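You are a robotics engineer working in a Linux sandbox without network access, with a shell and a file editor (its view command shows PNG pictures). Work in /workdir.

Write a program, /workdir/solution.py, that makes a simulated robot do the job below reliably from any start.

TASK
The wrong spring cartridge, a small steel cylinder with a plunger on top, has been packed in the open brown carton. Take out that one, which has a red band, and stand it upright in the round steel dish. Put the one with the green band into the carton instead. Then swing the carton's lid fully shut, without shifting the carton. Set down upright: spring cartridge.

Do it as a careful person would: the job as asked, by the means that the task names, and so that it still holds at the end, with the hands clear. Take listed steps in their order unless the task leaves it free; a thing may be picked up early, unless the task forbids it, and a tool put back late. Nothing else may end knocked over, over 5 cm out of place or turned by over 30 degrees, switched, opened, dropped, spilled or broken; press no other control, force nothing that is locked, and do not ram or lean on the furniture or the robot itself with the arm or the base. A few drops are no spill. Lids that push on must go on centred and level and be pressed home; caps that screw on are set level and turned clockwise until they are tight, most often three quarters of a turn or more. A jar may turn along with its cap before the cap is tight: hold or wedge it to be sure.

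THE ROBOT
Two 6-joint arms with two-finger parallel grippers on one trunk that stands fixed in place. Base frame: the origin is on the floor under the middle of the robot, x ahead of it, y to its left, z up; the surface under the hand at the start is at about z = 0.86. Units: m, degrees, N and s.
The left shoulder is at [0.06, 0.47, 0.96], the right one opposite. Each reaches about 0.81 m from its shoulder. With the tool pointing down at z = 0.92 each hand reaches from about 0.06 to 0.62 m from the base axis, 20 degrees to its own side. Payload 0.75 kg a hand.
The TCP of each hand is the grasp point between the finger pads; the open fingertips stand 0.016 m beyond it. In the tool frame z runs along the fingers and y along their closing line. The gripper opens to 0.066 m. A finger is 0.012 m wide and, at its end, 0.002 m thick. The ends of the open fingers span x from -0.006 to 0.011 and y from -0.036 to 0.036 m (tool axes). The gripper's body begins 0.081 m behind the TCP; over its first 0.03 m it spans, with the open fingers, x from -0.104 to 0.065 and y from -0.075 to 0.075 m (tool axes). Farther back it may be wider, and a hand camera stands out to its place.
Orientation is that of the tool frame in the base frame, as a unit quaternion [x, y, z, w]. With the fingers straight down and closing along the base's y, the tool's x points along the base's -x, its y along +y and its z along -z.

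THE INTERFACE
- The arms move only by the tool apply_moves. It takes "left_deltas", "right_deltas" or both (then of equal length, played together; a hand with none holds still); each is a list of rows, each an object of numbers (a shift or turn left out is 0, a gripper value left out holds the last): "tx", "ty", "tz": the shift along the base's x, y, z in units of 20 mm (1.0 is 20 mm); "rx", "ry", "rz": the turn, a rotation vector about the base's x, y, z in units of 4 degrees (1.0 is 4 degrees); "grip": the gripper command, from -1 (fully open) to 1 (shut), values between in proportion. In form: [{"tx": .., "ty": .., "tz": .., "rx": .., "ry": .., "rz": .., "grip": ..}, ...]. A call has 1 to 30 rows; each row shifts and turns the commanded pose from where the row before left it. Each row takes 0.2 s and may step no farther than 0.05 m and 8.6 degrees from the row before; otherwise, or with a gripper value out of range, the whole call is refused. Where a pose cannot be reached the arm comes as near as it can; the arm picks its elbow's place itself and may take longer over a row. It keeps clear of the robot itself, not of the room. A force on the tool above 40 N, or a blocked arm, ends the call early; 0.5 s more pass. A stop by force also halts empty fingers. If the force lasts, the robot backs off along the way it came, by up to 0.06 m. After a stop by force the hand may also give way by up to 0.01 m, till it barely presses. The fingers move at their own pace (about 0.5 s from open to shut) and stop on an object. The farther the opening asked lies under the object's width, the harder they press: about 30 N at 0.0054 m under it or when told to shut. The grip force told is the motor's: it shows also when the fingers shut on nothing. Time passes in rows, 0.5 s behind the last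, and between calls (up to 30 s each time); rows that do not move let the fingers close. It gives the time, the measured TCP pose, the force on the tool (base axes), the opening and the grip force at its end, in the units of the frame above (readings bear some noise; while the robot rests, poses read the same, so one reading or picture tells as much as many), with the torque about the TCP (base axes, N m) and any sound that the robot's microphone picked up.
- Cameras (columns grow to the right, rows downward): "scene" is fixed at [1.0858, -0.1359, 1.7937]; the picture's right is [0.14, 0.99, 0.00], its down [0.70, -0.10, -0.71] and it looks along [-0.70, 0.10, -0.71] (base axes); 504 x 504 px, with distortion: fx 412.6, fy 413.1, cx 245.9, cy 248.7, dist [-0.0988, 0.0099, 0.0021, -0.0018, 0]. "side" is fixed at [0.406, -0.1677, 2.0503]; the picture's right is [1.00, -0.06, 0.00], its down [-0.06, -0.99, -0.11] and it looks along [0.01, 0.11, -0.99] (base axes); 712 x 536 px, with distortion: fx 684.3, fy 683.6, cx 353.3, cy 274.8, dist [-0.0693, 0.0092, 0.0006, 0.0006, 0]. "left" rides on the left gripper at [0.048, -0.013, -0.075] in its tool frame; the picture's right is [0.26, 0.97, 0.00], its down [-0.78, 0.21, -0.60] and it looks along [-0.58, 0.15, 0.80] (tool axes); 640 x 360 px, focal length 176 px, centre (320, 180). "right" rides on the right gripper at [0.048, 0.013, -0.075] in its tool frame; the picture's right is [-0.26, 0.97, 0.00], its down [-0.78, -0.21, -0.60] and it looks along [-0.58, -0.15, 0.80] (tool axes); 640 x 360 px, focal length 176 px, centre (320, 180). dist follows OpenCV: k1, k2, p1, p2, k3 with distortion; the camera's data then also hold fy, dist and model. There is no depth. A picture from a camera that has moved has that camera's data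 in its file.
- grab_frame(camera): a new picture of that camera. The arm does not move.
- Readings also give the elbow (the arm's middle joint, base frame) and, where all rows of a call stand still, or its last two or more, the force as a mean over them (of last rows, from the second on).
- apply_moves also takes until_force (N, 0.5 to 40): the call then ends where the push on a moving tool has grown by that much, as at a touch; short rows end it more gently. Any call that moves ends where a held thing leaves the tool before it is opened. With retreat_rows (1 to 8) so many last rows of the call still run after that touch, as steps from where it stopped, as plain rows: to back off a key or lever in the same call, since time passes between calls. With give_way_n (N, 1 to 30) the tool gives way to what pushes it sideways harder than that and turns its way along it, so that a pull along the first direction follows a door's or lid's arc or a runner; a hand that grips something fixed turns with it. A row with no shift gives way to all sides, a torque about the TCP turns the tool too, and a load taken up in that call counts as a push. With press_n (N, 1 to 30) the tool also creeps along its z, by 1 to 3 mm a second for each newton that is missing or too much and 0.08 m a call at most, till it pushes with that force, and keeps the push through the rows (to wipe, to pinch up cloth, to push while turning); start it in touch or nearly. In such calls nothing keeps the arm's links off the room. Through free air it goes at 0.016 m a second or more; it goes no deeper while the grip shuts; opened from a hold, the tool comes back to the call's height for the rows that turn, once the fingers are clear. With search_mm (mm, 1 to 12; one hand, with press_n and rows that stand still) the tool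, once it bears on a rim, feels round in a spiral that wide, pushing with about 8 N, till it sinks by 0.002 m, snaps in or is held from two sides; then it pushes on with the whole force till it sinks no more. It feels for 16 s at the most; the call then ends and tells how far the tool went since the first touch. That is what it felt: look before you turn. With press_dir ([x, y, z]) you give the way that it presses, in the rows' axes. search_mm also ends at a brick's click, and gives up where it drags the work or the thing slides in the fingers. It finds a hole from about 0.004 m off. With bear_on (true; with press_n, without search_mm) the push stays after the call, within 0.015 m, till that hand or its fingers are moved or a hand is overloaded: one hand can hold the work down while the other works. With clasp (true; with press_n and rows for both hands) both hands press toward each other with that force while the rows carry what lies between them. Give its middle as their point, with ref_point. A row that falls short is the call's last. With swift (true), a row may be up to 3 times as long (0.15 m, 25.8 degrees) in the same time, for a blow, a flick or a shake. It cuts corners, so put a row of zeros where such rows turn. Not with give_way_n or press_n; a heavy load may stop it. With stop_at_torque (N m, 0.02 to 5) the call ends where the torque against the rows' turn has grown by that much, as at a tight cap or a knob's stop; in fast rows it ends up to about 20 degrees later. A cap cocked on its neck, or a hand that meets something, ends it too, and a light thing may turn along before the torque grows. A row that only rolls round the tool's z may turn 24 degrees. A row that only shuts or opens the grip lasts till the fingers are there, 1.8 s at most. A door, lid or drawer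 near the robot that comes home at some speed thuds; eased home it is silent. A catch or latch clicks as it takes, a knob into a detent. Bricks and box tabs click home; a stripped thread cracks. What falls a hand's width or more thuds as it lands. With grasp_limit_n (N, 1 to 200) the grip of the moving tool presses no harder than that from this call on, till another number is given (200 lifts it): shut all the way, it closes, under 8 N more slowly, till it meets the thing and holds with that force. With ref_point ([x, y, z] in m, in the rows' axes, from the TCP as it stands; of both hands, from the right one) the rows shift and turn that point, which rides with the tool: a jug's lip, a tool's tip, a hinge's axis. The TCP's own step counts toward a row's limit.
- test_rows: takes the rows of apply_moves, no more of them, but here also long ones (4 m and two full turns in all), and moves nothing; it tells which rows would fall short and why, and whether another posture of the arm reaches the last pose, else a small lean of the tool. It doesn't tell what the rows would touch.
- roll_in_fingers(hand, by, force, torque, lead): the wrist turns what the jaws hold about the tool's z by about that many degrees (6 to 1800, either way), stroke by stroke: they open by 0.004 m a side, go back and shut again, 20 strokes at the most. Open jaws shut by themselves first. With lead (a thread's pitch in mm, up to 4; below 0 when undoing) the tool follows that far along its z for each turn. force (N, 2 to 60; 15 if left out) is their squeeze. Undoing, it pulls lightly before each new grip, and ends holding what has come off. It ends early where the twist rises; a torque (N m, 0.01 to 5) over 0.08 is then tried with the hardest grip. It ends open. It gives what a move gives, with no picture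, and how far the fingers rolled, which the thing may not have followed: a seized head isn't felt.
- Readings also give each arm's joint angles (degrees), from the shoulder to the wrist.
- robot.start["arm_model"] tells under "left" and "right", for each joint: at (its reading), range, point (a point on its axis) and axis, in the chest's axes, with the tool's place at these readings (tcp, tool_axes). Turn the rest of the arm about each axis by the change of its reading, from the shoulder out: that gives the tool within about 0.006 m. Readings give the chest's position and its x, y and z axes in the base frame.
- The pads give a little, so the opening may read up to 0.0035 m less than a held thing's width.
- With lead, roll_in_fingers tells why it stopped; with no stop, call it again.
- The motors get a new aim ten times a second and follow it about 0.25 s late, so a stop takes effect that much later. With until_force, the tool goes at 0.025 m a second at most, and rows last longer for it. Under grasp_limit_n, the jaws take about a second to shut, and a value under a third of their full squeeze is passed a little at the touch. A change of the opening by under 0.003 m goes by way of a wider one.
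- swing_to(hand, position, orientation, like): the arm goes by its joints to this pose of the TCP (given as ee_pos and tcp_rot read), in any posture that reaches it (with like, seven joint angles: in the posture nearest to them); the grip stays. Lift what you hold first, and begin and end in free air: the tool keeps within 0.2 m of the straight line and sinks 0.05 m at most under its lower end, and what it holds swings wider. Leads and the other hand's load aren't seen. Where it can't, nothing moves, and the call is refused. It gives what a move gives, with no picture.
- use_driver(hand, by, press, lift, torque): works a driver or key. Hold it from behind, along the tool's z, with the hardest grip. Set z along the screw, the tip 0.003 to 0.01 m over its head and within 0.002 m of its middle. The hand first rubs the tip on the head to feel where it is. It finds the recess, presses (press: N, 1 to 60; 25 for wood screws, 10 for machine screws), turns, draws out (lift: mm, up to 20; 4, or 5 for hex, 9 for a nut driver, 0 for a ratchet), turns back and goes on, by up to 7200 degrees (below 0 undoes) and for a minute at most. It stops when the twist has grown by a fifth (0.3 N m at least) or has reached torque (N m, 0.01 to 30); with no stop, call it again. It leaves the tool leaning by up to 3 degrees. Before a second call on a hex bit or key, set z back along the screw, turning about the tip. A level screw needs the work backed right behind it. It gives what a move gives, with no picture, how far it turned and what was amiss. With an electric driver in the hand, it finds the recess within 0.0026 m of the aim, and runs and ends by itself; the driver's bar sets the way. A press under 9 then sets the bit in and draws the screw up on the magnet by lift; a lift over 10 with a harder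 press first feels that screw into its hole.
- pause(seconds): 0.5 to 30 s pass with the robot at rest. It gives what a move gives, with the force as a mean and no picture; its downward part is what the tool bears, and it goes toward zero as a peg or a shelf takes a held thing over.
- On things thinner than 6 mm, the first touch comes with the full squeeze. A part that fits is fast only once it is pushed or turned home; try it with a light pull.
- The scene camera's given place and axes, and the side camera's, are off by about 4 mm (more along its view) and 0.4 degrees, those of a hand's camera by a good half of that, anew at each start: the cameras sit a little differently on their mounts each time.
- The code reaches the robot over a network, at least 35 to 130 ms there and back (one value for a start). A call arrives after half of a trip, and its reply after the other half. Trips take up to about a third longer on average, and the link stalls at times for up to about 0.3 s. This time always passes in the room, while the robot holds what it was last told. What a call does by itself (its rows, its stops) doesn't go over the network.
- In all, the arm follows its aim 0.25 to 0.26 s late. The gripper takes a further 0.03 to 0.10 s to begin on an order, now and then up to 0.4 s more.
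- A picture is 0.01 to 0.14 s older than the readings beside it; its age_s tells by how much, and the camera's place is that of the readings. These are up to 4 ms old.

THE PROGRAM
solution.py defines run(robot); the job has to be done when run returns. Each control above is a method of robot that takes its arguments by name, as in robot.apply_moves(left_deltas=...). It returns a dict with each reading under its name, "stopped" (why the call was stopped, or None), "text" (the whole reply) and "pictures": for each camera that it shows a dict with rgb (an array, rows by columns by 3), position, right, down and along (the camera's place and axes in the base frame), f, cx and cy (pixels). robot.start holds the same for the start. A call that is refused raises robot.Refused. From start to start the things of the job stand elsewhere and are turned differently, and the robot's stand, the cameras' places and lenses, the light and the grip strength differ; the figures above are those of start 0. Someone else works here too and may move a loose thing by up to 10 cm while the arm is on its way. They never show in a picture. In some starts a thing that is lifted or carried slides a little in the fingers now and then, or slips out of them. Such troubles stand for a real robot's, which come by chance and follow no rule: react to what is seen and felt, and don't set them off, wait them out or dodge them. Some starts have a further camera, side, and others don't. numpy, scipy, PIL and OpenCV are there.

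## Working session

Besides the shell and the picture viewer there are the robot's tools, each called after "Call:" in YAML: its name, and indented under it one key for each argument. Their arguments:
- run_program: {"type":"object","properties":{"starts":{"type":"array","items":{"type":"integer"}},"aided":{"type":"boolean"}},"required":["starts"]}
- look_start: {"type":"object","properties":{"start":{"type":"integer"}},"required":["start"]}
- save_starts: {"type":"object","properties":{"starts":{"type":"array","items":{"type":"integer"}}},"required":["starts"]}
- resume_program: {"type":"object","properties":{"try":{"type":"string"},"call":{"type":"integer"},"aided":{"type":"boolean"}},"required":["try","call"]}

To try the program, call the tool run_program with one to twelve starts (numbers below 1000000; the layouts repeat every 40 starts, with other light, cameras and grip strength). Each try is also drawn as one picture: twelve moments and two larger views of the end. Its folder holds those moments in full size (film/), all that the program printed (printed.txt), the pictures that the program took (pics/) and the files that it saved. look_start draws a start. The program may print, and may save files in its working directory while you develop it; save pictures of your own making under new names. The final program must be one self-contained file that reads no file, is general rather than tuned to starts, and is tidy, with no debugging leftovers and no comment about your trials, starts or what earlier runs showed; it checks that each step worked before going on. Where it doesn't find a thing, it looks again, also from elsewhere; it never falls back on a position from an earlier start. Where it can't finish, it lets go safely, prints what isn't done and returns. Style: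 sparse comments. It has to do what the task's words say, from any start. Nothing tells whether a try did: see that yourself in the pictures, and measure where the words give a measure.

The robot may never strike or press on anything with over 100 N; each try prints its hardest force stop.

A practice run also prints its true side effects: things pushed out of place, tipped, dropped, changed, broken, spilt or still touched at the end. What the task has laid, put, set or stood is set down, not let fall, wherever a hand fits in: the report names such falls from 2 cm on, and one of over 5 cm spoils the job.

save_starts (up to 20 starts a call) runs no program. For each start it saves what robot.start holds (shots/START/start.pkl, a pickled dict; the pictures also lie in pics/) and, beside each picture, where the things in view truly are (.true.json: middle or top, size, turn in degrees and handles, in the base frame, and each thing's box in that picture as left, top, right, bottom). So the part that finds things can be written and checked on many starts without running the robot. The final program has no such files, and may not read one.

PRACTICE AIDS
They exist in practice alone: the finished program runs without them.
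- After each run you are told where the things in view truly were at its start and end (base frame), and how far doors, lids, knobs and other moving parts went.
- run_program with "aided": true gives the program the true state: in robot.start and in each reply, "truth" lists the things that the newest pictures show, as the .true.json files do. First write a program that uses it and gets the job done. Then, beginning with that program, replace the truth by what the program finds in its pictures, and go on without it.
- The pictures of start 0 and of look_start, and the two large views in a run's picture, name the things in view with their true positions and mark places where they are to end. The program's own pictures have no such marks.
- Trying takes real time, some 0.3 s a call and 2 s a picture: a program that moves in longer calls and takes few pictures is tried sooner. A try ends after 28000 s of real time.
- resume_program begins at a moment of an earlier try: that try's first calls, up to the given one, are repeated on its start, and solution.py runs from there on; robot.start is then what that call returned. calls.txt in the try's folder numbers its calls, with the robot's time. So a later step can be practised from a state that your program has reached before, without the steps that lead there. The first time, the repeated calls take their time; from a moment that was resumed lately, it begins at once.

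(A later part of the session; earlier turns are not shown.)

View /workdir/v/a.png

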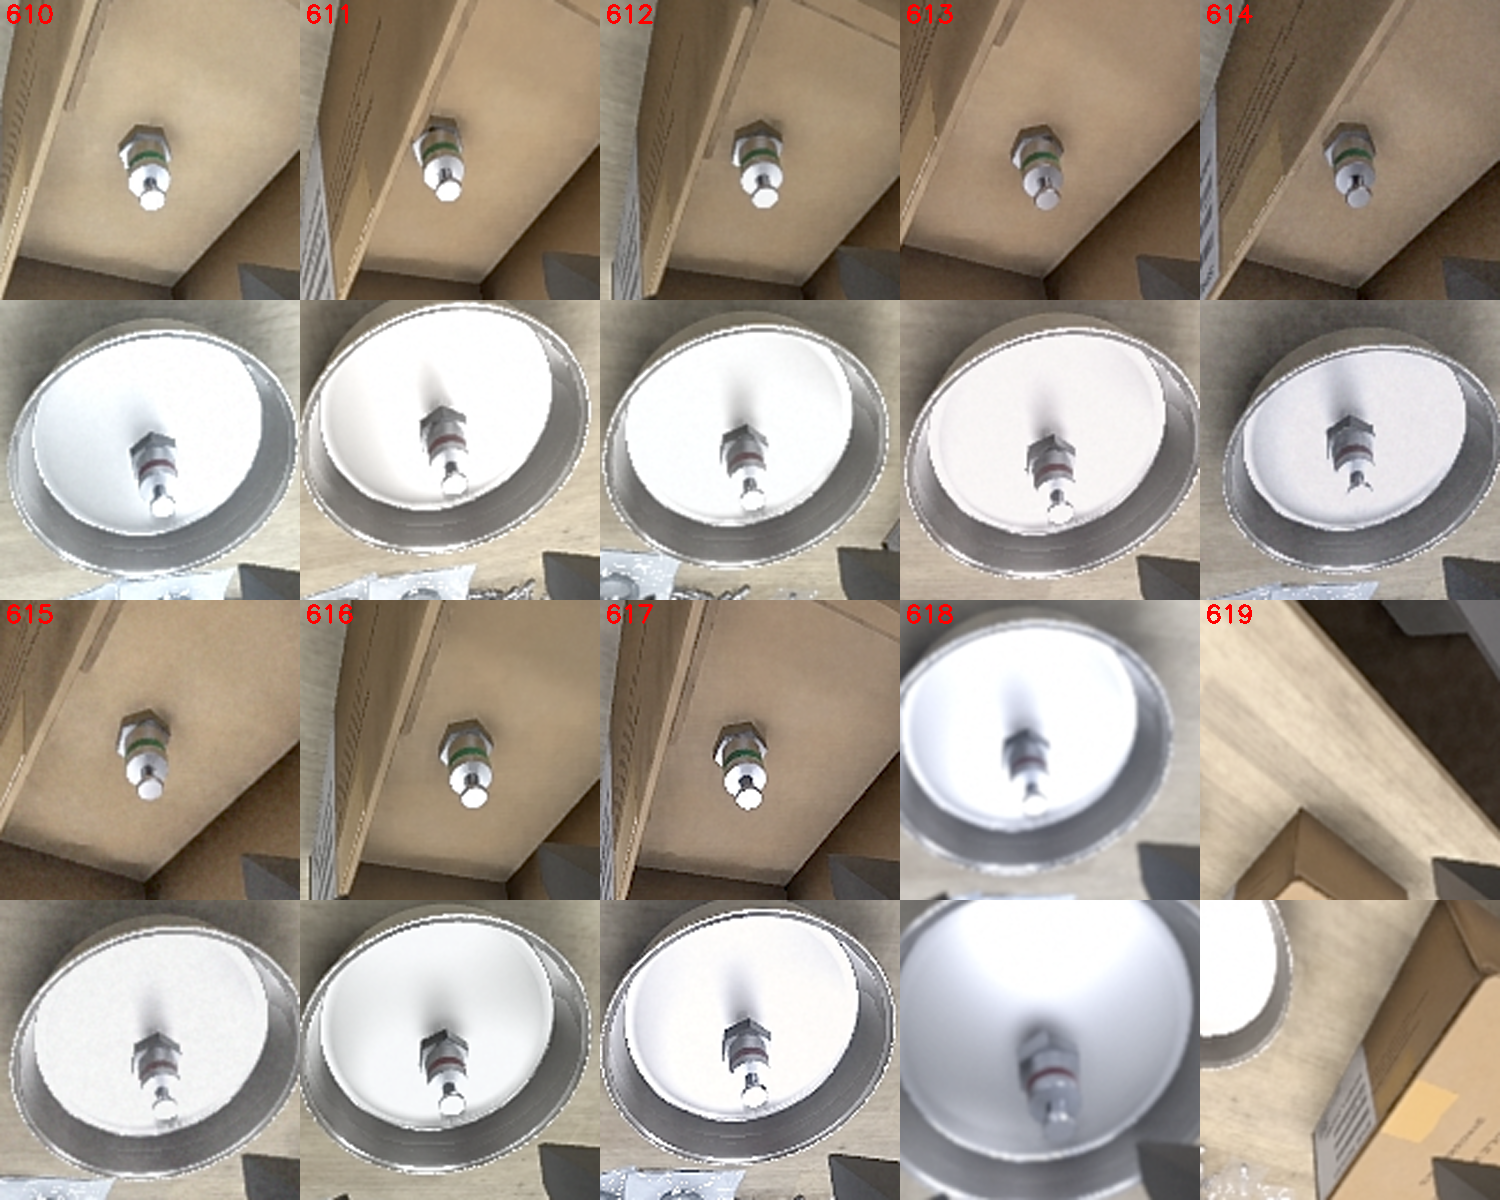

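```bash
cd /workdir && cat chk.py; ls runs | tail -15; for d in runs/*618* runs/*619*; do echo $d; ls $d; ls $d/pics | grep png; cat $d/printed.txt; done
```

```text
import cv2,glob,sys,numpy as np,json
cols=[]
for d in sorted(glob.glob(f'/workdir/runs/{int(sys.argv[1]):03d}_*')):
    fs=sorted(glob.glob(d+'/pics/*.png'),key=lambda f:int(f.split('/')[-1].split('_')[0]))
    hand=[f for f in fs if f.endswith(('right.png','left.png'))]
    col=[]
    for f in (hand[-4],hand[-3]):
        im=cv2.imread(f)[20:150,255:385]
        col.append(cv2.resize(((im/255)**0.7*255).astype(np.uint8),(300,300),interpolation=cv2.INTER_CUBIC))
    cv2.putText(col[0],d[-3:],(5,22),0,0.8,(0,0,255),2);cols.append(np.vstack(col))
while len(cols)%5: cols.append(0*cols[0])
cv2.imwrite('/workdir/v/a.png',np.vstack([np.hstack(cols[i:i+5]) for i in range(0,len(cols),5)]))
035_start605
035_start606
035_start607
035_start608
035_start609
036_start610
036_start611
036_start612
036_start613
036_start614
036_start615
036_start616
036_start617
036_start618
036_start619
runs/036_start618
calls.txt
film
film.png
pics
printed.txt
solution.py
000_left.png
000_right.png
000_scene.png
000_side.png
001_scene.png
002_side.png
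006_right.png
009_right.png
012_right.png
017_right.png
023_right.png
027_right.png
032_right.png
039_right.png
053_right.png
056_right.png
059_right.png
061_right.png
076_scene.png
077_side.png
079_right.png
082_right.png
087_scene.png
088_side.png
090_right.png
095_right.png
099_right.png
101_right.png
104_right.png
112_right.png
119_right.png
127_right.png
130_right.png
149_scene.png
150_side.png
153_right.png
156_scene.png
157_side.png
160_right.png
164_right.png
169_scene.png
170_side.png
182_scene.png
183_side.png
184_right.png
202_scene.png
203_side.png
204_right.png
Done.
runs/036_start619
calls.txt
film
film.png
pics
printed.txt
solution.py
000_left.png
000_right.png
000_scene.png
000_side.png
001_scene.png
002_side.png
006_right.png
010_right.png
013_right.png
018_right.png
023_right.png
028_right.png
033_scene.png
034_side.png
038_right.png
041_right.png
054_right.png
059_right.png
063_right.png
072_right.png
076_right.png
093_right.png
100_right.png
102_right.png
105_right.png
118_scene.png
119_side.png
121_right.png
124_scene.png
125_side.png
127_right.png
132_right.png
138_right.png
140_right.png
143_right.png
158_right.png
164_right.png
169_right.png
176_right.png
196_scene.png
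197_side.png
200_right.png
202_scene.png
203_side.png
205_right.png
208_right.png
213_scene.png
214_side.png
225_scene.png
226_side.png
228_scene.png
229_side.png
232_scene.png
233_side.png
234_right.png
237_scene.png
238_side.png
239_right.png
241_scene.png
242_side.png
243_right.png
245_scene.png
246_side.png
247_right.png
259_scene.png
260_side.png
261_right.png
280_scene.png
281_side.png
282_right.png
Trying again: the cartridge is out of sight.
Done.
```

```bash
cd /workdir && cat > t_last.py <<'E'
import cv2,numpy as np
rows=[]
for d,ns in (('036_start618',[127,130,153,160,164]),('036_start619',[169,176,200,205,208])):
    r=[]
    for n in ns:
        im=cv2.imread(f'runs/{d}/pics/{n:03d}_right.png')[0:200,220:420]
        im=cv2.resize(((im/255)**0.7*255).astype(np.uint8),(320,320),interpolation=cv2.INTER_CUBIC)
        cv2.putText(im,f'{d[-3:]} {n}',(5,22),0,0.8,(0,0,255),2); r.append(im)
    rows.append(np.hstack(r))
cv2.imwrite('v/a.png',np.vstack(rows))
E
python t_last.py; cmp solution.py runs/036_start619/solution.py && echo same
```

```text
same
```

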